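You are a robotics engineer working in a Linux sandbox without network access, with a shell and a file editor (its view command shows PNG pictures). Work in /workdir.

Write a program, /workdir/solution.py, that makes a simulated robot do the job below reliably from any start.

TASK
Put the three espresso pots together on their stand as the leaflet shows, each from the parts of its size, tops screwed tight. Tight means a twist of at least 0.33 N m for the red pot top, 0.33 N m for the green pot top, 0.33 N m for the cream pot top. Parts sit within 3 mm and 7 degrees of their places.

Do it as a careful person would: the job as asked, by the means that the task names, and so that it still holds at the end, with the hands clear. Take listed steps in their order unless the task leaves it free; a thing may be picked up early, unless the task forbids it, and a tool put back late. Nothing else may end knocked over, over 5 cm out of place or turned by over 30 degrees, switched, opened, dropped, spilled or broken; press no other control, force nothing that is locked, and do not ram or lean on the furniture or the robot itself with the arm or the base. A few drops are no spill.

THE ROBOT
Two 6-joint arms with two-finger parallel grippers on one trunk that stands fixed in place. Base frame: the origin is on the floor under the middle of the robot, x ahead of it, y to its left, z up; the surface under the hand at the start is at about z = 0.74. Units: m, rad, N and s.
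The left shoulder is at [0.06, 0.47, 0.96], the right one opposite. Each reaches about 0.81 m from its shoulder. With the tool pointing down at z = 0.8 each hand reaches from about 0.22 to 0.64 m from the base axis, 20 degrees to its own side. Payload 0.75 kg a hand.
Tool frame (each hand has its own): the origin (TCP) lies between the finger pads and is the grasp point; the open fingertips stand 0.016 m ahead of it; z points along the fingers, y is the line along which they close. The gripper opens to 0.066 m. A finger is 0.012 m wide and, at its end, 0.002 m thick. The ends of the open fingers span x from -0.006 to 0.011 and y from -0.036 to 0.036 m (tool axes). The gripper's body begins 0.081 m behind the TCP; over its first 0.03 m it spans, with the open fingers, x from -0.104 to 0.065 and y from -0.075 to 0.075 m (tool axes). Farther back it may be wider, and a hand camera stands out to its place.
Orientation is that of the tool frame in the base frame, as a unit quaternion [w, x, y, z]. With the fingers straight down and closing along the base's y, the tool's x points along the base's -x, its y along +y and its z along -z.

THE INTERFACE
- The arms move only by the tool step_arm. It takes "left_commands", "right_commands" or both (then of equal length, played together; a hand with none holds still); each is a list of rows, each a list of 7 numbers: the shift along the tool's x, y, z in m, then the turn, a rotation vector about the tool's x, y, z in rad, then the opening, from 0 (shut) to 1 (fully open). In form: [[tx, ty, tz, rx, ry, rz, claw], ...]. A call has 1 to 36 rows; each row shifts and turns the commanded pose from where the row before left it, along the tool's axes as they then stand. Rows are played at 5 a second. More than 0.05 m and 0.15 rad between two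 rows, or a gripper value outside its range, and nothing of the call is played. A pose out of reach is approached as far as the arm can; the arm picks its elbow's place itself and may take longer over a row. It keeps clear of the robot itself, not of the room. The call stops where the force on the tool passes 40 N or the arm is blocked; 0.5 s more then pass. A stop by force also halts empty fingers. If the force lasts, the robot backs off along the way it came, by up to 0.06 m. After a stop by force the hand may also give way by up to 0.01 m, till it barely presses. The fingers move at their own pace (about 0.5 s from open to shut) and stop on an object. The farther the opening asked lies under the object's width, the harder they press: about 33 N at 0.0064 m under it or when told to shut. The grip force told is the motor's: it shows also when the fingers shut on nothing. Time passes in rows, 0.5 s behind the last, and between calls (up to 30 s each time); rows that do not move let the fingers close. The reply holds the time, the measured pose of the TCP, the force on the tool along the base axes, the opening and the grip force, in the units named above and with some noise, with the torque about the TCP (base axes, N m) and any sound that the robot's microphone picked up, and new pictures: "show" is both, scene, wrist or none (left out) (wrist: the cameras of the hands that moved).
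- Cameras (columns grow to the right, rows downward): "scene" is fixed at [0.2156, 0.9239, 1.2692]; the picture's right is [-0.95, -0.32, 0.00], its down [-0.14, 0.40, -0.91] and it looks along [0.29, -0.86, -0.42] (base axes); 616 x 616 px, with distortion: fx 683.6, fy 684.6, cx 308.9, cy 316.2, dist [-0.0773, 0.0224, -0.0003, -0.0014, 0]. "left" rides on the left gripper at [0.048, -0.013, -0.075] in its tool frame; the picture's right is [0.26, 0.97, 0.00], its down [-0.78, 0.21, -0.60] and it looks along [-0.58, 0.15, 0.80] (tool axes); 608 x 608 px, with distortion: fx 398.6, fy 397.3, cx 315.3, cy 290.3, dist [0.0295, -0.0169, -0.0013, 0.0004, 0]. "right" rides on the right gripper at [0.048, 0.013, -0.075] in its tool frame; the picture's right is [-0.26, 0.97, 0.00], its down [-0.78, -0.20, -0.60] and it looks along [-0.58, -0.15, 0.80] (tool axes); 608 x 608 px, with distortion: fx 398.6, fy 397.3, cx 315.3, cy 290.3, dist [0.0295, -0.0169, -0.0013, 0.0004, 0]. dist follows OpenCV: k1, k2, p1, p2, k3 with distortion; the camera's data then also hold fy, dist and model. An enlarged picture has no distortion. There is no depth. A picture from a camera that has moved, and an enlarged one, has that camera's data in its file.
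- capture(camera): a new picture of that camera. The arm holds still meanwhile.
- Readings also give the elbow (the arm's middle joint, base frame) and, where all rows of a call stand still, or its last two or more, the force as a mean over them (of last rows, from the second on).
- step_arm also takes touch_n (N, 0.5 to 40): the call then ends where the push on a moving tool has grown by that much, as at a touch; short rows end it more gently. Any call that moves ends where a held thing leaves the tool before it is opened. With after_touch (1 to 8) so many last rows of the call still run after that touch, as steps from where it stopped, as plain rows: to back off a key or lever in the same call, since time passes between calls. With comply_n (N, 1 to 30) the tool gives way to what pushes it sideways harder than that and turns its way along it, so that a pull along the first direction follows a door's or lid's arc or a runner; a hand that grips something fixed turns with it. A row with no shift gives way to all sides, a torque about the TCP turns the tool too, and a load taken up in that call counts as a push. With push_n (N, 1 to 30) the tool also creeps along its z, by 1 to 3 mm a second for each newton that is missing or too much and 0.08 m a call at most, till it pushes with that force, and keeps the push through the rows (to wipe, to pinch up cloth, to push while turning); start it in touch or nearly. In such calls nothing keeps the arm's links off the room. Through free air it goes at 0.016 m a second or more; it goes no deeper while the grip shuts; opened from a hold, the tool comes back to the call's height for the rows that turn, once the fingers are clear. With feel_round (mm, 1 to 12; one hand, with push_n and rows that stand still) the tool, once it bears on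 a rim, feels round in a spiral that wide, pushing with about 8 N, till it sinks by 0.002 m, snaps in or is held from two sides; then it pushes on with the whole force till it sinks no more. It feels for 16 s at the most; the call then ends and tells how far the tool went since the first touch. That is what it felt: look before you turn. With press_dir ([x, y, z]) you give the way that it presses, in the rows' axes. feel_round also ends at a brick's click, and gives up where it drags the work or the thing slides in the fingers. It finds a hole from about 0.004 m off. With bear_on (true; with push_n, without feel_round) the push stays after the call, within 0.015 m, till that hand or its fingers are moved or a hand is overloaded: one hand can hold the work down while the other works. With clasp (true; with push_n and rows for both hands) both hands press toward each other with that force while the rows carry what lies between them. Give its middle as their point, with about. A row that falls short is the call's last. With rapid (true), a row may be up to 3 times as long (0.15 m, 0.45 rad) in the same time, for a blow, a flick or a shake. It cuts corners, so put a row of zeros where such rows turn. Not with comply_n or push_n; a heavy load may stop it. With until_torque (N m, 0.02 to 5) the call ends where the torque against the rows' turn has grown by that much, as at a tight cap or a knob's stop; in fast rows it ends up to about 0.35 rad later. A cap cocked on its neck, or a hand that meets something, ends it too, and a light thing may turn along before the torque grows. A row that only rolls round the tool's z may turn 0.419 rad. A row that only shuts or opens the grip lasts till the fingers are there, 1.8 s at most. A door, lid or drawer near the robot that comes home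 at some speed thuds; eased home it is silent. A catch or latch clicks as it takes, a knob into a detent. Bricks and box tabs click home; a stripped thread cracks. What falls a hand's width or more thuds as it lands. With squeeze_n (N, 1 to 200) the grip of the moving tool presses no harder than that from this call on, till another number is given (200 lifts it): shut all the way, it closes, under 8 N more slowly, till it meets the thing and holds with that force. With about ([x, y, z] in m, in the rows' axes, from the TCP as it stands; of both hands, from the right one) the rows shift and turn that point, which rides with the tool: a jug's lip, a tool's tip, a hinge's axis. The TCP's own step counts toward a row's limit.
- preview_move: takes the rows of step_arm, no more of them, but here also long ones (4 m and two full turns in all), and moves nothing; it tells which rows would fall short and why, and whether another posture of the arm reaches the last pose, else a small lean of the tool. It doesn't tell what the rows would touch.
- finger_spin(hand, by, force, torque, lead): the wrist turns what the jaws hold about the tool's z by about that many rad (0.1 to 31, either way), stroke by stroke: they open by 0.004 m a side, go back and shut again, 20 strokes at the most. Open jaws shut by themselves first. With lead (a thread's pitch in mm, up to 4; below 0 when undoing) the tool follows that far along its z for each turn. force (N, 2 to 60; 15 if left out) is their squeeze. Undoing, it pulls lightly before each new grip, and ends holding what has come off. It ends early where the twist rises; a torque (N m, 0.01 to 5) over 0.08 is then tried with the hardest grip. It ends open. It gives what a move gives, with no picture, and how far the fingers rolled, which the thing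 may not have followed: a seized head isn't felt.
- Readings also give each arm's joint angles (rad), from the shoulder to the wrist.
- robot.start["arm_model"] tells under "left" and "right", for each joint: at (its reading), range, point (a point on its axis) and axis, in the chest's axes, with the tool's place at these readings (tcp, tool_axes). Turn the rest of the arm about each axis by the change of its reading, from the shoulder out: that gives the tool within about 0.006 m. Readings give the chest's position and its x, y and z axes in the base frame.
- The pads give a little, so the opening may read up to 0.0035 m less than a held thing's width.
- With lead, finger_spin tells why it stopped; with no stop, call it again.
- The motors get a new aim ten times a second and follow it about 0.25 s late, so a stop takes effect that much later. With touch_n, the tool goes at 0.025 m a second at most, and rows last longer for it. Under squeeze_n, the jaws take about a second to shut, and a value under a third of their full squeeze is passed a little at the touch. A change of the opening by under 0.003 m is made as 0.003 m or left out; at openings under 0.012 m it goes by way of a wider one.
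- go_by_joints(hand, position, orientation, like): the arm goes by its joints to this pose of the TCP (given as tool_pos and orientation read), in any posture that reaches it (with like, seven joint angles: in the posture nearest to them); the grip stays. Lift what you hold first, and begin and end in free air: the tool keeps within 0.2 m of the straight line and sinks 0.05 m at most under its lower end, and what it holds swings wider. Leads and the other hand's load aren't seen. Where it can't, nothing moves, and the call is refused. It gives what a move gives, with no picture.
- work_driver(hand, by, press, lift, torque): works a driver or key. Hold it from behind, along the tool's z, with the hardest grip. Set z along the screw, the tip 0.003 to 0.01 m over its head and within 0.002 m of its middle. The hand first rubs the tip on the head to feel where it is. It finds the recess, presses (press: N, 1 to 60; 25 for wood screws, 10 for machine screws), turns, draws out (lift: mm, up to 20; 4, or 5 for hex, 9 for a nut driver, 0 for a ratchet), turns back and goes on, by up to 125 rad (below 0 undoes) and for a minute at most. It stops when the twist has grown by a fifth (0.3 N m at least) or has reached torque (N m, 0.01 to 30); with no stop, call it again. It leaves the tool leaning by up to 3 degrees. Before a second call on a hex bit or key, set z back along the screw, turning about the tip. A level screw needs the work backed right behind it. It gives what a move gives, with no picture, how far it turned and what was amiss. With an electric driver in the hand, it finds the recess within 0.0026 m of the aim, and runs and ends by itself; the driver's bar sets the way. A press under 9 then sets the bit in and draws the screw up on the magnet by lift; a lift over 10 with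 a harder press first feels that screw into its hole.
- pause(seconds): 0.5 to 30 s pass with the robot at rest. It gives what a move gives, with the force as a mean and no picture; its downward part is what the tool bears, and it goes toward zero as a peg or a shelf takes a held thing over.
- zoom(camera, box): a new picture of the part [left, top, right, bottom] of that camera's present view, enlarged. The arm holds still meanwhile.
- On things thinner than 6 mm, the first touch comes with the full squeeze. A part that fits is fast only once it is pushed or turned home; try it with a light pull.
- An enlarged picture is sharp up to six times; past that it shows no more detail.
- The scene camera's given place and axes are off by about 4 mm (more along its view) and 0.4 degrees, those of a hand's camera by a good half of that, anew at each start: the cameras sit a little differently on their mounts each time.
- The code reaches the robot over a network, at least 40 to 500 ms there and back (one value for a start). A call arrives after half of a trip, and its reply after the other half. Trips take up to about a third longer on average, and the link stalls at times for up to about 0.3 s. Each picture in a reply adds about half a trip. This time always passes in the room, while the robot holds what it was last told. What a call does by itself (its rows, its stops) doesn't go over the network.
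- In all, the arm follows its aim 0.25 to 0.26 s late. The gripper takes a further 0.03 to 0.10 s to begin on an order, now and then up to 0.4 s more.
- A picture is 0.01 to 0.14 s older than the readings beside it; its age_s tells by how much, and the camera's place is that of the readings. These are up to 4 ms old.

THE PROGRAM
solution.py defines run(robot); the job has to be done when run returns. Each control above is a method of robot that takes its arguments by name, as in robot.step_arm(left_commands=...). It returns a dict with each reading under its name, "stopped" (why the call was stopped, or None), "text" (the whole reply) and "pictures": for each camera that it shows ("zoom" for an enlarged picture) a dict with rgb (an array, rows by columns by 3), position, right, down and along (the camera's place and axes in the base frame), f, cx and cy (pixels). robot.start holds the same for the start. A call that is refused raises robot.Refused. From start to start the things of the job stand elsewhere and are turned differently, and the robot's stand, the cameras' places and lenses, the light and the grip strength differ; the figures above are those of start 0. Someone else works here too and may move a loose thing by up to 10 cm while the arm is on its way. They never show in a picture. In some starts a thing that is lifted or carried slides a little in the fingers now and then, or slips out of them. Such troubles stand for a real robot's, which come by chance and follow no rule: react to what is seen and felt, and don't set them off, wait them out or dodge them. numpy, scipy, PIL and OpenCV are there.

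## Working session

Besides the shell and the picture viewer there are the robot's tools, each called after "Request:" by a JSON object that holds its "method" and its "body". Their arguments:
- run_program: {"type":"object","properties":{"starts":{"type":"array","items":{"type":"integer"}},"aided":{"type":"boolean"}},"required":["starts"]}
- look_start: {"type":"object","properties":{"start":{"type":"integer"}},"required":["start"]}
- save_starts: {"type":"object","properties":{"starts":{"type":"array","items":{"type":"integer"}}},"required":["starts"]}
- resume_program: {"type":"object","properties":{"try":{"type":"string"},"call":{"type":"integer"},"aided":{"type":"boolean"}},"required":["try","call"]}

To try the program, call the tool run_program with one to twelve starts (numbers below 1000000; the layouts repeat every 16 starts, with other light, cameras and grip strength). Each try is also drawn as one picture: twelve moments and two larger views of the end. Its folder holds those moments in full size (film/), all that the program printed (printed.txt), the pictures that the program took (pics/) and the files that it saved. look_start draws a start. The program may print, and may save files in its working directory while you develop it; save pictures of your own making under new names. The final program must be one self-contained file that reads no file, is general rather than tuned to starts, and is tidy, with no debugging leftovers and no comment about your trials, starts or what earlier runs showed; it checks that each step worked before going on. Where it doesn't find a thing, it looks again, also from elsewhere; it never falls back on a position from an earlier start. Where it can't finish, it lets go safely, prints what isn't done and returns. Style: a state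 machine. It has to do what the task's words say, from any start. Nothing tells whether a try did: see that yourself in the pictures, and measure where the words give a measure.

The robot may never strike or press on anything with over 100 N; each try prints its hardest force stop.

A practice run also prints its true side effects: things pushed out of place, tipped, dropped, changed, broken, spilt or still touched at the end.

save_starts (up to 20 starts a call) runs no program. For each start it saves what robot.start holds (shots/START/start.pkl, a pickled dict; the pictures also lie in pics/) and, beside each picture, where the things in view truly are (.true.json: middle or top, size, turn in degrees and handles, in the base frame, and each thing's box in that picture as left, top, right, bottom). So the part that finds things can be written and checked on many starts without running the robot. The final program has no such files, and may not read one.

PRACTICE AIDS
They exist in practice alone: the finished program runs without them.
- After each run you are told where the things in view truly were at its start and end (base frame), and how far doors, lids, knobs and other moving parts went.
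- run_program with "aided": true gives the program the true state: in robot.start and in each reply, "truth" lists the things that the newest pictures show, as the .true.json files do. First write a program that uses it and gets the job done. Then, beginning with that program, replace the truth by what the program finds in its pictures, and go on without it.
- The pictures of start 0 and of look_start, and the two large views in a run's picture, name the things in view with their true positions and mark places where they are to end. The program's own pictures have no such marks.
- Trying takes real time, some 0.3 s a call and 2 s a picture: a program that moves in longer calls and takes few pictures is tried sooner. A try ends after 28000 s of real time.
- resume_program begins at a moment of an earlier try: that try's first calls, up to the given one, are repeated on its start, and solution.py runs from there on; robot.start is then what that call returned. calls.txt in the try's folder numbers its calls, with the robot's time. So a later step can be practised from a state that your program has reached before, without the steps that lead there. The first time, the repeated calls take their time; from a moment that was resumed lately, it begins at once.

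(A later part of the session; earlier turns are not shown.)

Request:
{"method": "run_program", "body": {"starts": [0,1,2,3,4,5,6,7], "aided": true}}

```text
start 0: the program ran to its end; ended at 112 s after 68 calls; force stops 0; side effects: none; picture: runs/038_start0/film.png
truly, at the start (base frame, m): pot stand middle [0.471, -0.042, 0.749], turned -71.0 degrees; small pot boiler middle [0.518, 0.223, 0.773], turned -152.0 degrees; small coffee basket middle [0.712, -0.334, 0.763], turned -54.0 degrees; small gasket middle [0.459, -0.348, 0.757], turned -91.0 degrees; small filter disc middle [0.377, -0.434, 0.757], turned -91.0 degrees; red pot lid middle [0.564, -0.542, 0.756], turned -92.0 degrees; medium pot boiler middle [0.761, 0.249, 0.769], turned 99.0 degrees; medium coffee basket middle [0.712, -0.418, 0.767], turned 77.0 degrees; medium gasket middle [0.457, -0.436, 0.757], turned -91.0 degrees; medium filter disc middle [0.38, -0.258, 0.757], turned -91.0 degrees; green pot lid middle [0.414, -0.554, 0.756], turned 140.0 degrees; large pot boiler middle [0.358, 0.27, 0.781], turned -4.0 degrees; large coffee basket middle [0.755, -0.571, 0.771], turned 111.0 degrees; large gasket middle [0.46, -0.26, 0.757], turned -91.0 degrees; large filter disc middle [0.379, -0.346, 0.757], turned -91.0 degrees; cream pot lid middle [0.541, -0.349, 0.764], turned -91.0 degrees
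truly, at the end (base frame, m): pot stand middle [0.471, -0.042, 0.749], turned -71.0 degrees; small pot boiler middle [0.518, 0.223, 0.773], turned -152.0 degrees; small coffee basket middle [0.712, -0.334, 0.763], turned -54.0 degrees; small filter disc middle [0.377, -0.434, 0.757], turned -91.0 degrees; red pot lid middle [0.564, -0.542, 0.756], turned -92.0 degrees; medium pot boiler middle [0.761, 0.249, 0.769], turned 99.0 degrees; medium coffee basket middle [0.712, -0.418, 0.767], turned 77.0 degrees; medium gasket middle [0.457, -0.436, 0.757], turned -91.0 degrees; medium filter disc middle [0.38, -0.258, 0.757], turned -91.0 degrees; green pot lid middle [0.414, -0.554, 0.756], turned 140.0 degrees; large pot boiler middle [0.358, 0.27, 0.781], turned -4.0 degrees; large coffee basket middle [0.755, -0.571, 0.771], turned 111.0 degrees; large gasket middle [0.46, -0.26, 0.757], turned -91.0 degrees; large filter disc middle [0.379, -0.346, 0.757], turned -91.0 degrees; cream pot lid middle [0.541, -0.349, 0.764], turned -91.0 degrees; red pot top middle [0.361, 0.393, 0.779], turned 179.0 degrees

start 1: the program ran to its end; ended at 110 s after 68 calls; force stops 0; side effects: none; picture: runs/038_start1/film.png
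truly, at the start (base frame, m): pot stand middle [0.419, 0.131, 0.749], turned -86.0 degrees; small pot boiler middle [0.452, 0.428, 0.773], turned -165.0 degrees; small coffee basket middle [0.583, -0.025, 0.763], turned -112.0 degrees; small gasket middle [0.408, -0.16, 0.757], turned -90.0 degrees; small filter disc middle [0.328, -0.248, 0.757], turned -90.0 degrees; red pot lid middle [0.49, -0.072, 0.764], turned -90.0 degrees; medium pot boiler middle [0.555, 0.395, 0.777], turned -90.0 degrees; medium coffee basket middle [0.542, -0.332, 0.767], turned 104.0 degrees; medium gasket middle [0.408, -0.248, 0.757], turned -90.0 degrees; medium filter disc middle [0.328, -0.072, 0.757], turned -90.0 degrees; green pot lid middle [0.698, -0.132, 0.756], turned 84.0 degrees; large pot boiler middle [0.296, 0.357, 0.781], turned 41.0 degrees; large coffee basket middle [0.451, -0.35, 0.771], turned -92.0 degrees; large gasket middle [0.408, -0.072, 0.757], turned -90.0 degrees; large filter disc middle [0.328, -0.16, 0.757], turned -90.0 degrees; cream pot lid middle [0.49, -0.16, 0.764], turned -90.0 degrees
truly, at the end (base frame, m): pot stand middle [0.419, 0.131, 0.749], turned -86.0 degrees; small pot boiler middle [0.452, 0.428, 0.773], turned -165.0 degrees; small coffee basket middle [0.583, -0.025, 0.763], turned -112.0 degrees; small gasket middle [0.408, -0.16, 0.757], turned -90.0 degrees; small filter disc middle [0.328, -0.248, 0.757], turned -90.0 degrees; red pot lid middle [0.49, -0.072, 0.764], turned -90.0 degrees; medium pot boiler middle [0.555, 0.395, 0.777], turned -90.0 degrees; medium coffee basket middle [0.542, -0.332, 0.767], turned 104.0 degrees; medium gasket middle [0.408, -0.248, 0.757], turned -90.0 degrees; medium filter disc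 middle [0.328, -0.072, 0.757], turned -90.0 degrees; green pot lid middle [0.698, -0.132, 0.756], turned 84.0 degrees; large pot boiler middle [0.296, 0.357, 0.781], turned 41.0 degrees; large coffee basket middle [0.451, -0.35, 0.771], turned -92.0 degrees; large gasket middle [0.408, -0.072, 0.757], turned -90.0 degrees; large filter disc middle [0.328, -0.16, 0.757], turned -90.0 degrees; cream pot lid middle [0.49, -0.16, 0.764], turned -90.0 degrees

start 2: the program ran to its end; ended at 116 s after 68 calls; force stops 0; side effects: none; picture: runs/038_start2/film.png
truly, at the start (base frame, m): pot stand middle [0.449, 0.027, 0.749], turned -26.0 degrees; small pot boiler middle [0.785, 0.303, 0.765], turned 101.0 degrees; small coffee basket middle [0.661, -0.317, 0.763], turned 37.0 degrees; small gasket middle [0.396, -0.289, 0.757], turned -94.0 degrees; small filter disc middle [0.31, -0.371, 0.757], turned -94.0 degrees; red pot lid middle [0.503, -0.199, 0.764], turned -164.0 degrees; medium pot boiler middle [0.553, 0.332, 0.777], turned 174.0 degrees; medium coffee basket middle [0.558, -0.3, 0.777], turned -94.0 degrees; medium gasket middle [0.39, -0.376, 0.757], turned -94.0 degrees; medium filter disc middle [0.323, -0.195, 0.757], turned -94.0 degrees; green pot lid middle [0.696, -0.536, 0.756], turned -64.0 degrees; large pot boiler middle [0.377, 0.282, 0.781], turned 1.0 degrees; large coffee basket middle [0.514, -0.535, 0.771], turned -150.0 degrees; large gasket middle [0.403, -0.201, 0.757], turned -94.0 degrees; large filter disc middle [0.317, -0.283, 0.757], turned -94.0 degrees; cream pot lid middle [0.478, -0.294, 0.764], turned -94.0 degrees
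truly, at the end (base frame, m): pot stand middle [0.449, 0.027, 0.749], turned -26.0 degrees; small pot boiler middle [0.785, 0.303, 0.765], turned 101.0 degrees; small coffee basket middle [0.661, -0.317, 0.763], turned 37.0 degrees; small gasket middle [0.396, -0.289, 0.757], turned -94.0 degrees; small filter disc middle [0.31, -0.371, 0.757], turned -94.0 degrees; red pot lid middle [0.503, -0.199, 0.764], turned -164.0 degrees; medium pot boiler middle [0.553, 0.332, 0.777], turned 174.0 degrees; medium coffee basket middle [0.558, -0.3, 0.777], turned -94.0 degrees; medium gasket middle [0.39, -0.376, 0.757], turned -94.0 degrees; medium filter disc middle [0.323, -0.195, 0.757], turned -94.0 degrees; green pot lid middle [0.696, -0.536, 0.756], turned -64.0 degrees; large pot boiler middle [0.377, 0.282, 0.781], turned 1.0 degrees; large coffee basket middle [0.514, -0.535, 0.771], turned -150.0 degrees; large gasket middle [0.403, -0.201, 0.757], turned -94.0 degrees; large filter disc middle [0.317, -0.283, 0.757], turned -94.0 degrees; cream pot lid middle [0.478, -0.294, 0.764], turned -94.0 degrees

start 3: the program ran to its end; ended at 107 s after 68 calls; force stops 0; side effects: none; picture: runs/038_start3/film.png
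truly, at the start (base frame, m): pot stand middle [0.475, 0.012, 0.749], turned 176.0 degrees; small pot boiler middle [0.402, 0.219, 0.773], turned 91.0 degrees; small coffee basket middle [0.312, -0.188, 0.763], turned 176.0 degrees; small gasket middle [0.408, -0.36, 0.757], turned -90.0 degrees; small filter disc middle [0.328, -0.448, 0.757], turned -90.0 degrees; red pot lid middle [0.286, -0.056, 0.756], turned 70.0 degrees; medium pot boiler middle [0.647, 0.209, 0.769], turned -113.0 degrees; medium coffee basket middle [0.627, -0.371, 0.767], turned 170.0 degrees; medium gasket middle [0.408, -0.448, 0.757], turned -90.0 degrees; medium filter disc middle [0.328, -0.272, 0.757], turned -90.0 degrees; green pot lid middle [0.505, -0.574, 0.756], turned -41.0 degrees; large pot boiler middle [0.296, 0.226, 0.781], turned 36.0 degrees; large coffee basket middle [0.57, -0.448, 0.78], turned -90.0 degrees; large gasket middle [0.408, -0.272, 0.757], turned -90.0 degrees; large filter disc middle [0.328, -0.36, 0.757], turned -90.0 degrees; cream pot lid middle [0.49, -0.36, 0.764], turned -90.0 degrees
truly, at the end (base frame, m): pot stand middle [0.475, 0.012, 0.749], turned 176.0 degrees; small pot boiler middle [0.402, 0.219, 0.773], turned 91.0 degrees; small coffee basket middle [0.312, -0.188, 0.763], turned 176.0 degrees; small gasket middle [0.408, -0.36, 0.757], turned -90.0 degrees; small filter disc middle [0.328, -0.448, 0.757], turned -90.0 degrees; red pot lid middle [0.286, -0.056, 0.756], turned 70.0 degrees; medium pot boiler middle [0.647, 0.209, 0.769], turned -113.0 degrees; medium coffee basket middle [0.627, -0.371, 0.767], turned 170.0 degrees; medium gasket middle [0.408, -0.448, 0.757], turned -90.0 degrees; medium filter disc middle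 [0.328, -0.272, 0.757], turned -90.0 degrees; green pot lid middle [0.505, -0.574, 0.756], turned -41.0 degrees; large pot boiler middle [0.296, 0.226, 0.781], turned 36.0 degrees; large coffee basket middle [0.57, -0.448, 0.78], turned -90.0 degrees; large gasket middle [0.408, -0.272, 0.757], turned -90.0 degrees; large filter disc middle [0.328, -0.36, 0.757], turned -90.0 degrees; cream pot lid middle [0.49, -0.36, 0.764], turned -90.0 degrees

start 4: the program ran to its end; ended at 105 s after 68 calls; force stops 0; side effects: none; picture: runs/038_start4/film.png
truly, at the start (base frame, m): pot stand middle [0.475, -0.082, 0.749], turned 2.0 degrees; small pot boiler middle [0.523, 0.1, 0.765], turned -14.0 degrees; small coffee basket middle [0.642, -0.295, 0.763], turned 116.0 degrees; small gasket middle [0.408, -0.36, 0.757], turned -90.0 degrees; small filter disc middle [0.328, -0.448, 0.757], turned -90.0 degrees; red pot lid middle [0.72, -0.384, 0.756], turned -50.0 degrees; medium pot boiler middle [0.701, 0.246, 0.769], turned -121.0 degrees; medium coffee basket middle [0.454, -0.537, 0.767], turned -38.0 degrees; medium gasket middle [0.408, -0.448, 0.757], turned -90.0 degrees; medium filter disc middle [0.328, -0.272, 0.757], turned -90.0 degrees; green pot lid middle [0.49, -0.448, 0.764], turned -90.0 degrees; large pot boiler middle [0.295, 0.089, 0.773], turned 1.0 degrees; large coffee basket middle [0.644, -0.54, 0.771], turned -9.0 degrees; large gasket middle [0.408, -0.272, 0.757], turned -90.0 degrees; large filter disc middle [0.328, -0.36, 0.757], turned -90.0 degrees; cream pot lid middle [0.49, -0.36, 0.764], turned -90.0 degrees
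truly, at the end (base frame, m): pot stand middle [0.475, -0.082, 0.749], turned 2.0 degrees; small pot boiler middle [0.523, 0.1, 0.765], turned -14.0 degrees; small coffee basket middle [0.642, -0.295, 0.763], turned 116.0 degrees; small gasket middle [0.408, -0.36, 0.757], turned -90.0 degrees; small filter disc middle [0.328, -0.448, 0.757], turned -90.0 degrees; red pot lid middle [0.72, -0.384, 0.756], turned -50.0 degrees; medium pot boiler middle [0.701, 0.246, 0.769], turned -121.0 degrees; medium coffee basket middle [0.454, -0.537, 0.767], turned -38.0 degrees; medium gasket middle [0.408, -0.448, 0.757], turned -90.0 degrees; medium filter disc middle [0.328, -0.272, 0.757], turned -90.0 degrees; green pot lid middle [0.49, -0.448, 0.764], turned -90.0 degrees; large pot boiler middle [0.295, 0.089, 0.773], turned 1.0 degrees; large coffee basket middle [0.644, -0.54, 0.771], turned -9.0 degrees; large gasket middle [0.408, -0.272, 0.757], turned -90.0 degrees; large filter disc middle [0.328, -0.36, 0.757], turned -90.0 degrees; cream pot lid middle [0.49, -0.36, 0.764], turned -90.0 degrees

start 5: the program ran to its end; ended at 101 s after 68 calls; force stops 0; side effects: none; picture: runs/038_start5/film.png
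truly, at the start (base frame, m): pot stand middle [0.474, 0.049, 0.749], turned -95.0 degrees; small pot boiler middle [0.465, 0.283, 0.773], turned -66.0 degrees; small coffee basket middle [0.651, -0.269, 0.763], turned -38.0 degrees; small gasket middle [0.408, -0.26, 0.757], turned -90.0 degrees; small filter disc middle [0.328, -0.348, 0.757], turned -90.0 degrees; red pot lid middle [0.529, -0.398, 0.763], turned 79.0 degrees; medium pot boiler middle [0.577, 0.264, 0.775], turned -101.0 degrees; medium coffee basket middle [0.557, -0.128, 0.759], turned 1.0 degrees; medium gasket middle [0.408, -0.348, 0.757], turned -90.0 degrees; medium filter disc middle [0.328, -0.172, 0.757], turned -90.0 degrees; green pot lid middle [0.338, -0.446, 0.756], turned 111.0 degrees; large pot boiler middle [0.315, 0.302, 0.781], turned 145.0 degrees; large coffee basket middle [0.747, -0.334, 0.771], turned -179.0 degrees; large gasket middle [0.408, -0.172, 0.757], turned -90.0 degrees; large filter disc middle [0.328, -0.26, 0.757], turned -90.0 degrees; cream pot lid middle [0.49, -0.26, 0.764], turned -90.0 degrees
truly, at the end (base frame, m): pot stand middle [0.474, 0.049, 0.749], turned -95.0 degrees; small pot boiler middle [0.465, 0.283, 0.773], turned -66.0 degrees; small coffee basket middle [0.651, -0.269, 0.763], turned -38.0 degrees; small gasket middle [0.408, -0.26, 0.757], turned -90.0 degrees; small filter disc middle [0.328, -0.348, 0.757], turned -90.0 degrees; red pot lid middle [0.529, -0.398, 0.763], turned 79.0 degrees; medium pot boiler middle [0.577, 0.264, 0.775], turned -101.0 degrees; medium coffee basket middle [0.557, -0.128, 0.759], turned 1.0 degrees; medium gasket middle [0.408, -0.348, 0.757], turned -90.0 degrees; medium filter disc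 middle [0.328, -0.172, 0.757], turned -90.0 degrees; green pot lid middle [0.338, -0.446, 0.756], turned 111.0 degrees; large pot boiler middle [0.315, 0.302, 0.781], turned 145.0 degrees; large coffee basket middle [0.747, -0.334, 0.771], turned -179.0 degrees; large gasket middle [0.408, -0.172, 0.757], turned -90.0 degrees; large filter disc middle [0.328, -0.26, 0.757], turned -90.0 degrees; cream pot lid middle [0.49, -0.26, 0.764], turned -90.0 degrees

start 6: the program ran to its end; ended at 108 s after 68 calls; force stops 0; side effects: none; picture: runs/038_start6/film.png
truly, at the start (base frame, m): pot stand middle [0.556, -0.051, 0.749], turned 94.0 degrees; small pot boiler middle [0.497, 0.152, 0.773], turned -92.0 degrees; small coffee basket middle [0.704, -0.402, 0.763], turned 66.0 degrees; small gasket middle [0.458, -0.41, 0.757], turned -90.0 degrees; small filter disc middle [0.378, -0.498, 0.757], turned -90.0 degrees; red pot lid middle [0.54, -0.322, 0.764], turned -90.0 degrees; medium pot boiler middle [0.598, 0.166, 0.777], turned 63.0 degrees; medium coffee basket middle [0.62, -0.41, 0.777], turned -90.0 degrees; medium gasket middle [0.458, -0.498, 0.757], turned -90.0 degrees; medium filter disc middle [0.378, -0.322, 0.757], turned -90.0 degrees; green pot lid middle [0.637, -0.631, 0.756], turned 87.0 degrees; large pot boiler middle [0.377, 0.177, 0.781], turned -178.0 degrees; large coffee basket middle [0.439, -0.61, 0.771], turned -132.0 degrees; large gasket middle [0.458, -0.322, 0.757], turned -90.0 degrees; large filter disc middle [0.378, -0.41, 0.757], turned -90.0 degrees; cream pot lid middle [0.54, -0.41, 0.764], turned -90.0 degrees
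truly, at the end (base frame, m): pot stand middle [0.556, -0.051, 0.749], turned 94.0 degrees; small pot boiler middle [0.497, 0.152, 0.773], turned -92.0 degrees; small coffee basket middle [0.704, -0.402, 0.763], turned 66.0 degrees; small gasket middle [0.458, -0.41, 0.757], turned -90.0 degrees; small filter disc middle [0.378, -0.498, 0.757], turned -90.0 degrees; red pot lid middle [0.54, -0.322, 0.764], turned -90.0 degrees; medium pot boiler middle [0.598, 0.166, 0.777], turned 63.0 degrees; medium coffee basket middle [0.62, -0.41, 0.777], turned -90.0 degrees; medium gasket middle [0.458, -0.498, 0.757], turned -90.0 degrees; medium filter disc middle [0.378, -0.322, 0.757], turned -90.0 degrees; green pot lid middle [0.637, -0.631, 0.756], turned 87.0 degrees; large pot boiler middle [0.377, 0.177, 0.781], turned -178.0 degrees; large coffee basket middle [0.439, -0.61, 0.771], turned -132.0 degrees; large gasket middle [0.458, -0.322, 0.757], turned -90.0 degrees; large filter disc middle [0.378, -0.41, 0.757], turned -90.0 degrees; cream pot lid middle [0.54, -0.41, 0.764], turned -90.0 degrees

start 7: the program ran to its end; ended at 107 s after 68 calls; force stops 0; side effects: none; picture: runs/038_start7/film.png
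truly, at the start (base frame, m): pot stand middle [0.587, 0.068, 0.749], turned -70.0 degrees; small pot boiler middle [0.549, 0.275, 0.773], turned -168.0 degrees; small coffee basket middle [0.754, -0.205, 0.763], turned 137.0 degrees; small gasket middle [0.508, -0.26, 0.757], turned -90.0 degrees; small filter disc middle [0.428, -0.348, 0.757], turned -90.0 degrees; red pot lid middle [0.59, -0.172, 0.764], turned -90.0 degrees; medium pot boiler middle [0.647, 0.305, 0.777], turned -96.0 degrees; medium coffee basket middle [0.746, -0.285, 0.767], turned 83.0 degrees; medium gasket middle [0.508, -0.348, 0.757], turned -90.0 degrees; medium filter disc middle [0.428, -0.172, 0.757], turned -90.0 degrees; green pot lid middle [0.495, -0.463, 0.756], turned 25.0 degrees; large pot boiler middle [0.422, 0.36, 0.781], turned 70.0 degrees; large coffee basket middle [0.732, -0.462, 0.771], turned -20.0 degrees; large gasket middle [0.508, -0.172, 0.757], turned -90.0 degrees; large filter disc middle [0.428, -0.26, 0.757], turned -90.0 degrees; cream pot lid middle [0.59, -0.26, 0.764], turned -90.0 degrees
truly, at the end (base frame, m): pot stand middle [0.587, 0.068, 0.749], turned -70.0 degrees; small pot boiler middle [0.549, 0.275, 0.773], turned -168.0 degrees; small gasket middle [0.508, -0.26, 0.757], turned -90.0 degrees; small filter disc middle [0.428, -0.348, 0.757], turned -90.0 degrees; red pot lid middle [0.59, -0.172, 0.764], turned -90.0 degrees; medium pot boiler middle [0.647, 0.305, 0.777], turned -96.0 degrees; medium coffee basket middle [0.746, -0.285, 0.767], turned 83.0 degrees; medium gasket middle [0.508, -0.348, 0.757], turned -90.0 degrees; medium filter disc middle [0.428, -0.172, 0.757], turned -90.0 degrees; green pot lid middle [0.495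, -0.463, 0.756], turned 25.0 degrees; large pot boiler middle [0.422, 0.36, 0.781], turned 70.0 degrees; large coffee basket middle [0.732, -0.462, 0.771], turned -20.0 degrees; large gasket middle [0.508, -0.172, 0.757], turned -90.0 degrees; large filter disc middle [0.428, -0.26, 0.757], turned -90.0 degrees; cream pot lid middle [0.59, -0.26, 0.764], turned -90.0 degrees; red pot top middle [0.427, 0.541, 0.779], turned -69.0 degrees
```

Request:
{"method": "run_program", "body": {"starts": [8,9,10,11,12,13,14,15], "aided": true}}

```text
start 8: the program ran to its end; ended at 118 s after 68 calls; force stops 0; side effects: none; picture: runs/039_start8/film.png
truly, at the start (base frame, m): pot stand middle [0.453, -0.057, 0.749], turned 14.0 degrees; small pot boiler middle [0.474, 0.209, 0.773], turned -35.0 degrees; small coffee basket middle [0.638, -0.228, 0.754], turned 85.0 degrees; small gasket middle [0.408, -0.36, 0.757], turned -90.0 degrees; small filter disc middle [0.328, -0.448, 0.757], turned -90.0 degrees; red pot lid middle [0.49, -0.272, 0.764], turned -90.0 degrees; medium pot boiler middle [0.607, 0.255, 0.777], turned -124.0 degrees; medium coffee basket middle [0.642, -0.33, 0.756], turned 114.0 degrees; medium gasket middle [0.408, -0.448, 0.757], turned -90.0 degrees; medium filter disc middle [0.328, -0.272, 0.757], turned -90.0 degrees; green pot lid middle [0.464, -0.56, 0.756], turned 68.0 degrees; large pot boiler middle [0.319, 0.142, 0.781], turned -88.0 degrees; large coffee basket middle [0.746, -0.402, 0.771], turned -141.0 degrees; large gasket middle [0.408, -0.272, 0.757], turned -90.0 degrees; large filter disc middle [0.328, -0.36, 0.757], turned -90.0 degrees; cream pot lid middle [0.49, -0.36, 0.764], turned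 -90.0 degrees
truly, at the end (base frame, m): pot stand middle [0.453, -0.057, 0.749], turned 14.0 degrees; small pot boiler middle [0.474, 0.209, 0.773], turned -35.0 degrees; small coffee basket middle [0.638, -0.228, 0.754], turned 85.0 degrees; small gasket middle [0.408, -0.36, 0.757], turned -90.0 degrees; small filter disc middle [0.328, -0.448, 0.757], turned -90.0 degrees; red pot lid middle [0.49, -0.272, 0.764], turned -90.0 degrees; medium pot boiler middle [0.607, 0.255, 0.777], turned -124.0 degrees; medium coffee basket middle [0.642, -0.33, 0.756], turned 114.0 degrees; medium gasket middle [0.408, -0.448, 0.757], turned -90.0 degrees; medium filter disc middle [0.328, -0.272, 0.757], turned -90.0 degrees; green pot lid middle [0.464, -0.56, 0.756], turned 68.0 degrees; large pot boiler middle [0.319, 0.142, 0.781], turned -88.0 degrees; large coffee basket middle [0.746, -0.402, 0.771], turned -141.0 degrees; large gasket middle [0.408, -0.272, 0.757], turned -90.0 degrees; large filter disc middle [0.328, -0.36, 0.757], turned -90.0 degrees; cream pot lid middle [0.49, -0.36, 0.764], turned -90.0 degrees

start 9: the program ran to its end; ended at 117 s after 68 calls; force stops 0; side effects: none; picture: runs/039_start9/film.png
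truly, at the start (base frame, m): pot stand middle [0.575, 0.061, 0.749], turned -90.0 degrees; small pot boiler middle [0.566, 0.261, 0.773], turned 130.0 degrees; small coffee basket middle [0.679, -0.105, 0.763], turned -106.0 degrees; small gasket middle [0.508, -0.26, 0.757], turned -90.0 degrees; small filter disc middle [0.428, -0.348, 0.757], turned -90.0 degrees; red pot lid middle [0.59, -0.172, 0.764], turned -90.0 degrees; medium pot boiler middle [0.683, 0.308, 0.777], turned -11.0 degrees; medium coffee basket middle [0.732, -0.29, 0.767], turned 46.0 degrees; medium gasket middle [0.508, -0.348, 0.757], turned -90.0 degrees; medium filter disc middle [0.428, -0.172, 0.757], turned -90.0 degrees; green pot lid middle [0.587, -0.467, 0.756], turned 66.0 degrees; large pot boiler middle [0.4, 0.105, 0.773], turned -177.0 degrees; large coffee basket middle [0.759, -0.474, 0.771], turned -140.0 degrees; large gasket middle [0.508, -0.172, 0.757], turned -90.0 degrees; large filter disc middle [0.428, -0.26, 0.757], turned -90.0 degrees; cream pot lid middle [0.59, -0.26, 0.764], turned -90.0 degrees
truly, at the end (base frame, m): pot stand middle [0.575, 0.061, 0.749], turned -90.0 degrees; small pot boiler middle [0.566, 0.261, 0.773], turned 130.0 degrees; small coffee basket middle [0.679, -0.105, 0.763], turned -106.0 degrees; small gasket middle [0.508, -0.26, 0.757], turned -90.0 degrees; small filter disc middle [0.428, -0.348, 0.757], turned -90.0 degrees; red pot lid middle [0.59, -0.172, 0.764], turned -90.0 degrees; medium pot boiler middle [0.683, 0.308, 0.777], turned -11.0 degrees; medium coffee basket middle [0.732, -0.29, 0.767], turned 46.0 degrees; medium gasket middle [0.508, -0.348, 0.757], turned -90.0 degrees; medium filter disc middle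 [0.428, -0.172, 0.757], turned -90.0 degrees; green pot lid middle [0.587, -0.467, 0.756], turned 66.0 degrees; large pot boiler middle [0.4, 0.105, 0.773], turned -177.0 degrees; large coffee basket middle [0.759, -0.474, 0.771], turned -140.0 degrees; large gasket middle [0.508, -0.172, 0.757], turned -90.0 degrees; large filter disc middle [0.428, -0.26, 0.757], turned -90.0 degrees; cream pot lid middle [0.59, -0.26, 0.764], turned -90.0 degrees

start 10: the program ran to its end; ended at 127 s after 68 calls; force stops 0; side effects: none; picture: runs/039_start10/film.png
truly, at the start (base frame, m): pot stand middle [0.5, -0.082, 0.749], turned -96.0 degrees; small pot boiler middle [0.474, 0.14, 0.773], turned 144.0 degrees; small coffee basket middle [0.294, -0.153, 0.763], turned 27.0 degrees; small gasket middle [0.408, -0.41, 0.757], turned -90.0 degrees; small filter disc middle [0.328, -0.498, 0.757], turned -90.0 degrees; red pot lid middle [0.494, -0.269, 0.762], turned -74.0 degrees; medium pot boiler middle [0.582, 0.127, 0.777], turned 38.0 degrees; medium coffee basket middle [0.372, -0.595, 0.767], turned -97.0 degrees; medium gasket middle [0.408, -0.498, 0.757], turned -90.0 degrees; medium filter disc middle [0.328, -0.322, 0.757], turned -90.0 degrees; green pot lid middle [0.699, -0.373, 0.756], turned -163.0 degrees; large pot boiler middle [0.337, 0.125, 0.781], turned -90.0 degrees; large coffee basket middle [0.508, -0.5, 0.779], turned -159.0 degrees; large gasket middle [0.408, -0.322, 0.757], turned -90.0 degrees; large filter disc middle [0.328, -0.41, 0.757], turned -90.0 degrees; cream pot lid middle [0.49, -0.41, 0.764], turned -90.0 degrees
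truly, at the end (base frame, m): pot stand middle [0.5, -0.082, 0.749], turned -96.0 degrees; small pot boiler middle [0.474, 0.14, 0.773], turned 144.0 degrees; small coffee basket middle [0.294, -0.153, 0.763], turned 27.0 degrees; small gasket middle [0.408, -0.41, 0.757], turned -90.0 degrees; small filter disc middle [0.328, -0.498, 0.757], turned -90.0 degrees; red pot lid middle [0.494, -0.269, 0.762], turned -74.0 degrees; medium pot boiler middle [0.582, 0.127, 0.777], turned 38.0 degrees; medium coffee basket middle [0.372, -0.595, 0.767], turned -97.0 degrees; medium gasket middle [0.408, -0.498, 0.757], turned -90.0 degrees; medium filter disc middle [0.328, -0.322, 0.757], turned -90.0 degrees; green pot lid middle [0.699, -0.373, 0.756], turned -163.0 degrees; large pot boiler middle [0.337, 0.125, 0.781], turned -90.0 degrees; large coffee basket middle [0.508, -0.5, 0.779], turned -159.0 degrees; large gasket middle [0.408, -0.322, 0.757], turned -90.0 degrees; large filter disc middle [0.328, -0.41, 0.757], turned -90.0 degrees; cream pot lid middle [0.49, -0.41, 0.764], turned -90.0 degrees

start 11: the program ran to its end; ended at 116 s after 68 calls; force stops 0; side effects: none; picture: runs/039_start11/film.png
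truly, at the start (base frame, m): pot stand middle [0.523, 0.002, 0.749], turned 21.0 degrees; small pot boiler middle [0.472, 0.218, 0.773], turned -100.0 degrees; small coffee basket middle [0.523, -0.431, 0.771], turned -176.0 degrees; small gasket middle [0.458, -0.31, 0.757], turned -90.0 degrees; small filter disc middle [0.378, -0.398, 0.757], turned -90.0 degrees; red pot lid middle [0.54, -0.222, 0.764], turned -90.0 degrees; medium pot boiler middle [0.575, 0.243, 0.777], turned -130.0 degrees; medium coffee basket middle [0.437, -0.488, 0.767], turned 45.0 degrees; medium gasket middle [0.458, -0.398, 0.757], turned -90.0 degrees; medium filter disc middle [0.378, -0.222, 0.757], turned -90.0 degrees; green pot lid middle [0.73, -0.248, 0.756], turned 95.0 degrees; large pot boiler middle [0.319, 0.29, 0.779], turned 80.0 degrees; large coffee basket middle [0.69, -0.371, 0.758], turned -53.0 degrees; large gasket middle [0.458, -0.222, 0.757], turned -90.0 degrees; large filter disc middle [0.378, -0.31, 0.757], turned -90.0 degrees; cream pot lid middle [0.54, -0.31, 0.764], turned -90.0 degrees
truly, at the end (base frame, m): pot stand middle [0.523, 0.002, 0.749], turned 21.0 degrees; small pot boiler middle [0.472, 0.218, 0.773], turned -100.0 degrees; small coffee basket middle [0.523, -0.431, 0.771], turned -176.0 degrees; small gasket middle [0.458, -0.31, 0.757], turned -90.0 degrees; small filter disc middle [0.378, -0.398, 0.757], turned -90.0 degrees; red pot lid middle [0.54, -0.222, 0.764], turned -90.0 degrees; medium pot boiler middle [0.575, 0.243, 0.777], turned -130.0 degrees; medium coffee basket middle [0.437, -0.488, 0.767], turned 45.0 degrees; medium gasket middle [0.458, -0.398, 0.757], turned -90.0 degrees; medium filter disc middle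 [0.378, -0.222, 0.757], turned -90.0 degrees; green pot lid middle [0.73, -0.248, 0.756], turned 95.0 degrees; large pot boiler middle [0.319, 0.29, 0.779], turned 80.0 degrees; large coffee basket middle [0.69, -0.371, 0.758], turned -53.0 degrees; large gasket middle [0.458, -0.222, 0.757], turned -90.0 degrees; large filter disc middle [0.378, -0.31, 0.757], turned -90.0 degrees; cream pot lid middle [0.54, -0.31, 0.764], turned -90.0 degrees

start 12: the program ran to its end; ended at 104 s after 68 calls; force stops 0; side effects: none; picture: runs/039_start12/film.png
truly, at the start (base frame, m): pot stand middle [0.51, -0.046, 0.749], turned -92.0 degrees; small pot boiler middle [0.427, 0.228, 0.773], turned 45.0 degrees; small coffee basket middle [0.634, -0.521, 0.763], turned 107.0 degrees; small gasket middle [0.395, -0.345, 0.757], turned -88.0 degrees; small filter disc middle [0.318, -0.435, 0.757], turned -88.0 degrees; red pot lid middle [0.299, -0.056, 0.756], turned -179.0 degrees; medium pot boiler middle [0.561, 0.226, 0.777], turned 101.0 degrees; medium coffee basket middle [0.423, -0.536, 0.767], turned 159.0 degrees; medium gasket middle [0.398, -0.433, 0.757], turned -88.0 degrees; medium filter disc middle [0.313, -0.259, 0.757], turned -88.0 degrees; green pot lid middle [0.31, -0.558, 0.756], turned 80.0 degrees; large pot boiler middle [0.303, 0.166, 0.781], turned 84.0 degrees; large coffee basket middle [0.669, -0.396, 0.771], turned -153.0 degrees; large gasket middle [0.393, -0.257, 0.757], turned -88.0 degrees; large filter disc middle [0.315, -0.347, 0.757], turned -88.0 degrees; cream pot lid middle [0.477, -0.343, 0.764], turned -88.0 degrees
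truly, at the end (base frame, m): pot stand middle [0.51, -0.046, 0.749], turned -92.0 degrees; small pot boiler middle [0.427, 0.228, 0.773], turned 45.0 degrees; small coffee basket middle [0.634, -0.521, 0.763], turned 107.0 degrees; small gasket middle [0.395, -0.345, 0.757], turned -88.0 degrees; small filter disc middle [0.318, -0.435, 0.757], turned -88.0 degrees; red pot lid middle [0.299, -0.056, 0.756], turned -179.0 degrees; medium pot boiler middle [0.561, 0.226, 0.777], turned 101.0 degrees; medium coffee basket middle [0.423, -0.536, 0.767], turned 159.0 degrees; medium gasket middle [0.398, -0.433, 0.757], turned -88.0 degrees; medium filter disc middle [0.313, -0.259, 0.757], turned -88.0 degrees; green pot lid middle [0.31, -0.558, 0.756], turned 80.0 degrees; large pot boiler middle [0.303, 0.166, 0.781], turned 84.0 degrees; large coffee basket middle [0.669, -0.396, 0.771], turned -153.0 degrees; large gasket middle [0.393, -0.257, 0.757], turned -88.0 degrees; large filter disc middle [0.315, -0.347, 0.757], turned -88.0 degrees; cream pot lid middle [0.477, -0.343, 0.764], turned -88.0 degrees

start 13: the program ran to its end; ended at 107 s after 68 calls; force stops 0; side effects: none; picture: runs/039_start13/film.png
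truly, at the start (base frame, m): pot stand middle [0.473, 0.022, 0.749], turned -87.0 degrees; small pot boiler middle [0.474, 0.262, 0.773], turned -156.0 degrees; small coffee basket middle [0.569, -0.159, 0.763], turned -37.0 degrees; small gasket middle [0.408, -0.31, 0.757], turned -90.0 degrees; small filter disc middle [0.328, -0.398, 0.757], turned -90.0 degrees; red pot lid middle [0.695, -0.228, 0.756], turned -143.0 degrees; medium pot boiler middle [0.594, 0.216, 0.777], turned 3.0 degrees; medium coffee basket middle [0.493, -0.481, 0.767], turned 132.0 degrees; medium gasket middle [0.408, -0.398, 0.757], turned -90.0 degrees; medium filter disc middle [0.328, -0.222, 0.757], turned -90.0 degrees; green pot lid middle [0.329, -0.497, 0.756], turned 124.0 degrees; large pot boiler middle [0.313, 0.22, 0.781], turned 168.0 degrees; large coffee basket middle [0.57, -0.398, 0.78], turned -90.0 degrees; large gasket middle [0.408, -0.222, 0.757], turned -90.0 degrees; large filter disc middle [0.328, -0.31, 0.757], turned -90.0 degrees; cream pot lid middle [0.49, -0.31, 0.764], turned -90.0 degrees
truly, at the end (base frame, m): pot stand middle [0.473, 0.022, 0.749], turned -87.0 degrees; small pot boiler middle [0.474, 0.262, 0.773], turned -156.0 degrees; small coffee basket middle [0.569, -0.159, 0.763], turned -37.0 degrees; small gasket middle [0.408, -0.31, 0.757], turned -90.0 degrees; small filter disc middle [0.328, -0.398, 0.757], turned -90.0 degrees; red pot lid middle [0.695, -0.228, 0.756], turned -143.0 degrees; medium pot boiler middle [0.594, 0.216, 0.777], turned 3.0 degrees; medium coffee basket middle [0.493, -0.481, 0.767], turned 132.0 degrees; medium gasket middle [0.408, -0.398, 0.757], turned -90.0 degrees; medium filter disc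 middle [0.328, -0.222, 0.757], turned -90.0 degrees; green pot lid middle [0.329, -0.497, 0.756], turned 124.0 degrees; large pot boiler middle [0.313, 0.22, 0.781], turned 168.0 degrees; large coffee basket middle [0.57, -0.398, 0.78], turned -90.0 degrees; large gasket middle [0.408, -0.222, 0.757], turned -90.0 degrees; large filter disc middle [0.328, -0.31, 0.757], turned -90.0 degrees; cream pot lid middle [0.49, -0.31, 0.764], turned -90.0 degrees

start 14: the program ran to its end; ended at 114 s after 68 calls; force stops 0; side effects: none; picture: runs/039_start14/film.png
truly, at the start (base frame, m): pot stand middle [0.509, -0.091, 0.749], turned -84.0 degrees; small pot boiler middle [0.504, 0.391, 0.771], turned -49.0 degrees; small coffee basket middle [0.604, -0.296, 0.771], turned -104.0 degrees; small gasket middle [0.408, -0.41, 0.757], turned -90.0 degrees; small filter disc middle [0.328, -0.498, 0.757], turned -90.0 degrees; red pot lid middle [0.303, -0.147, 0.756], turned -71.0 degrees; medium pot boiler middle [0.461, 0.135, 0.777], turned 38.0 degrees; medium coffee basket middle [0.634, -0.485, 0.767], turned 13.0 degrees; medium gasket middle [0.408, -0.498, 0.757], turned -90.0 degrees; medium filter disc middle [0.328, -0.322, 0.757], turned -90.0 degrees; green pot lid middle [0.454, -0.619, 0.756], turned -9.0 degrees; large pot boiler middle [0.35, 0.203, 0.781], turned -179.0 degrees; large coffee basket middle [0.628, -0.618, 0.771], turned -113.0 degrees; large gasket middle [0.408, -0.322, 0.757], turned -90.0 degrees; large filter disc middle [0.328, -0.41, 0.757], turned -90.0 degrees; cream pot lid middle [0.49, -0.41, 0.764], turned -90.0 degrees
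truly, at the end (base frame, m): pot stand middle [0.509, -0.091, 0.749], turned -84.0 degrees; small pot boiler middle [0.504, 0.391, 0.771], turned -49.0 degrees; small coffee basket middle [0.604, -0.296, 0.771], turned -104.0 degrees; small gasket middle [0.408, -0.41, 0.757], turned -90.0 degrees; small filter disc middle [0.328, -0.498, 0.757], turned -90.0 degrees; red pot lid middle [0.303, -0.147, 0.756], turned -71.0 degrees; medium pot boiler middle [0.461, 0.135, 0.777], turned 38.0 degrees; medium coffee basket middle [0.634, -0.485, 0.767], turned 13.0 degrees; medium gasket middle [0.408, -0.498, 0.757], turned -90.0 degrees; medium filter disc middle [0.328, -0.322, 0.757], turned -90.0 degrees; green pot lid middle [0.454, -0.619, 0.756], turned -9.0 degrees; large pot boiler middle [0.35, 0.203, 0.781], turned -179.0 degrees; large coffee basket middle [0.628, -0.618, 0.771], turned -113.0 degrees; large gasket middle [0.408, -0.322, 0.757], turned -90.0 degrees; large filter disc middle [0.328, -0.41, 0.757], turned -90.0 degrees; cream pot lid middle [0.49, -0.41, 0.764], turned -90.0 degrees

start 15: the program ran to its end; ended at 116 s after 68 calls; force stops 0; side effects: none; picture: runs/039_start15/film.png
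truly, at the start (base frame, m): pot stand middle [0.419, 0.058, 0.749], turned 2.0 degrees; small pot boiler middle [0.447, 0.285, 0.773], turned 90.0 degrees; small coffee basket middle [0.579, -0.121, 0.771], turned 167.0 degrees; small gasket middle [0.393, -0.245, 0.757], turned -89.0 degrees; small filter disc middle [0.314, -0.335, 0.757], turned -89.0 degrees; red pot lid middle [0.483, -0.104, 0.762], turned 82.0 degrees; medium pot boiler middle [0.559, 0.319, 0.777], turned -28.0 degrees; medium coffee basket middle [0.605, -0.23, 0.767], turned -110.0 degrees; medium gasket middle [0.394, -0.333, 0.757], turned -89.0 degrees; medium filter disc middle [0.311, -0.159, 0.757], turned -89.0 degrees; green pot lid middle [0.708, -0.37, 0.756], turned -148.0 degrees; large pot boiler middle [0.317, 0.246, 0.781], turned 125.0 degrees; large coffee basket middle [0.512, -0.451, 0.771], turned -168.0 degrees; large gasket middle [0.391, -0.157, 0.757], turned -89.0 degrees; large filter disc middle [0.313, -0.247, 0.757], turned -89.0 degrees; cream pot lid middle [0.475, -0.244, 0.764], turned -89.0 degrees
truly, at the end (base frame, m): pot stand middle [0.419, 0.058, 0.749], turned 2.0 degrees; small pot boiler middle [0.447, 0.285, 0.773], turned 90.0 degrees; small coffee basket middle [0.579, -0.121, 0.771], turned 167.0 degrees; small gasket middle [0.393, -0.245, 0.757], turned -89.0 degrees; small filter disc middle [0.314, -0.335, 0.757], turned -89.0 degrees; red pot lid middle [0.483, -0.104, 0.762], turned 82.0 degrees; medium pot boiler middle [0.559, 0.319, 0.777], turned -28.0 degrees; medium coffee basket middle [0.605, -0.23, 0.767], turned -110.0 degrees; medium gasket middle [0.394, -0.333, 0.757], turned -89.0 degrees; medium filter disc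 middle [0.311, -0.159, 0.757], turned -89.0 degrees; green pot lid middle [0.708, -0.37, 0.756], turned -148.0 degrees; large pot boiler middle [0.317, 0.246, 0.781], turned 125.0 degrees; large coffee basket middle [0.512, -0.451, 0.771], turned -168.0 degrees; large gasket middle [0.391, -0.157, 0.757], turned -89.0 degrees; large filter disc middle [0.313, -0.247, 0.757], turned -89.0 degrees; cream pot lid middle [0.475, -0.244, 0.764], turned -89.0 degrees
```

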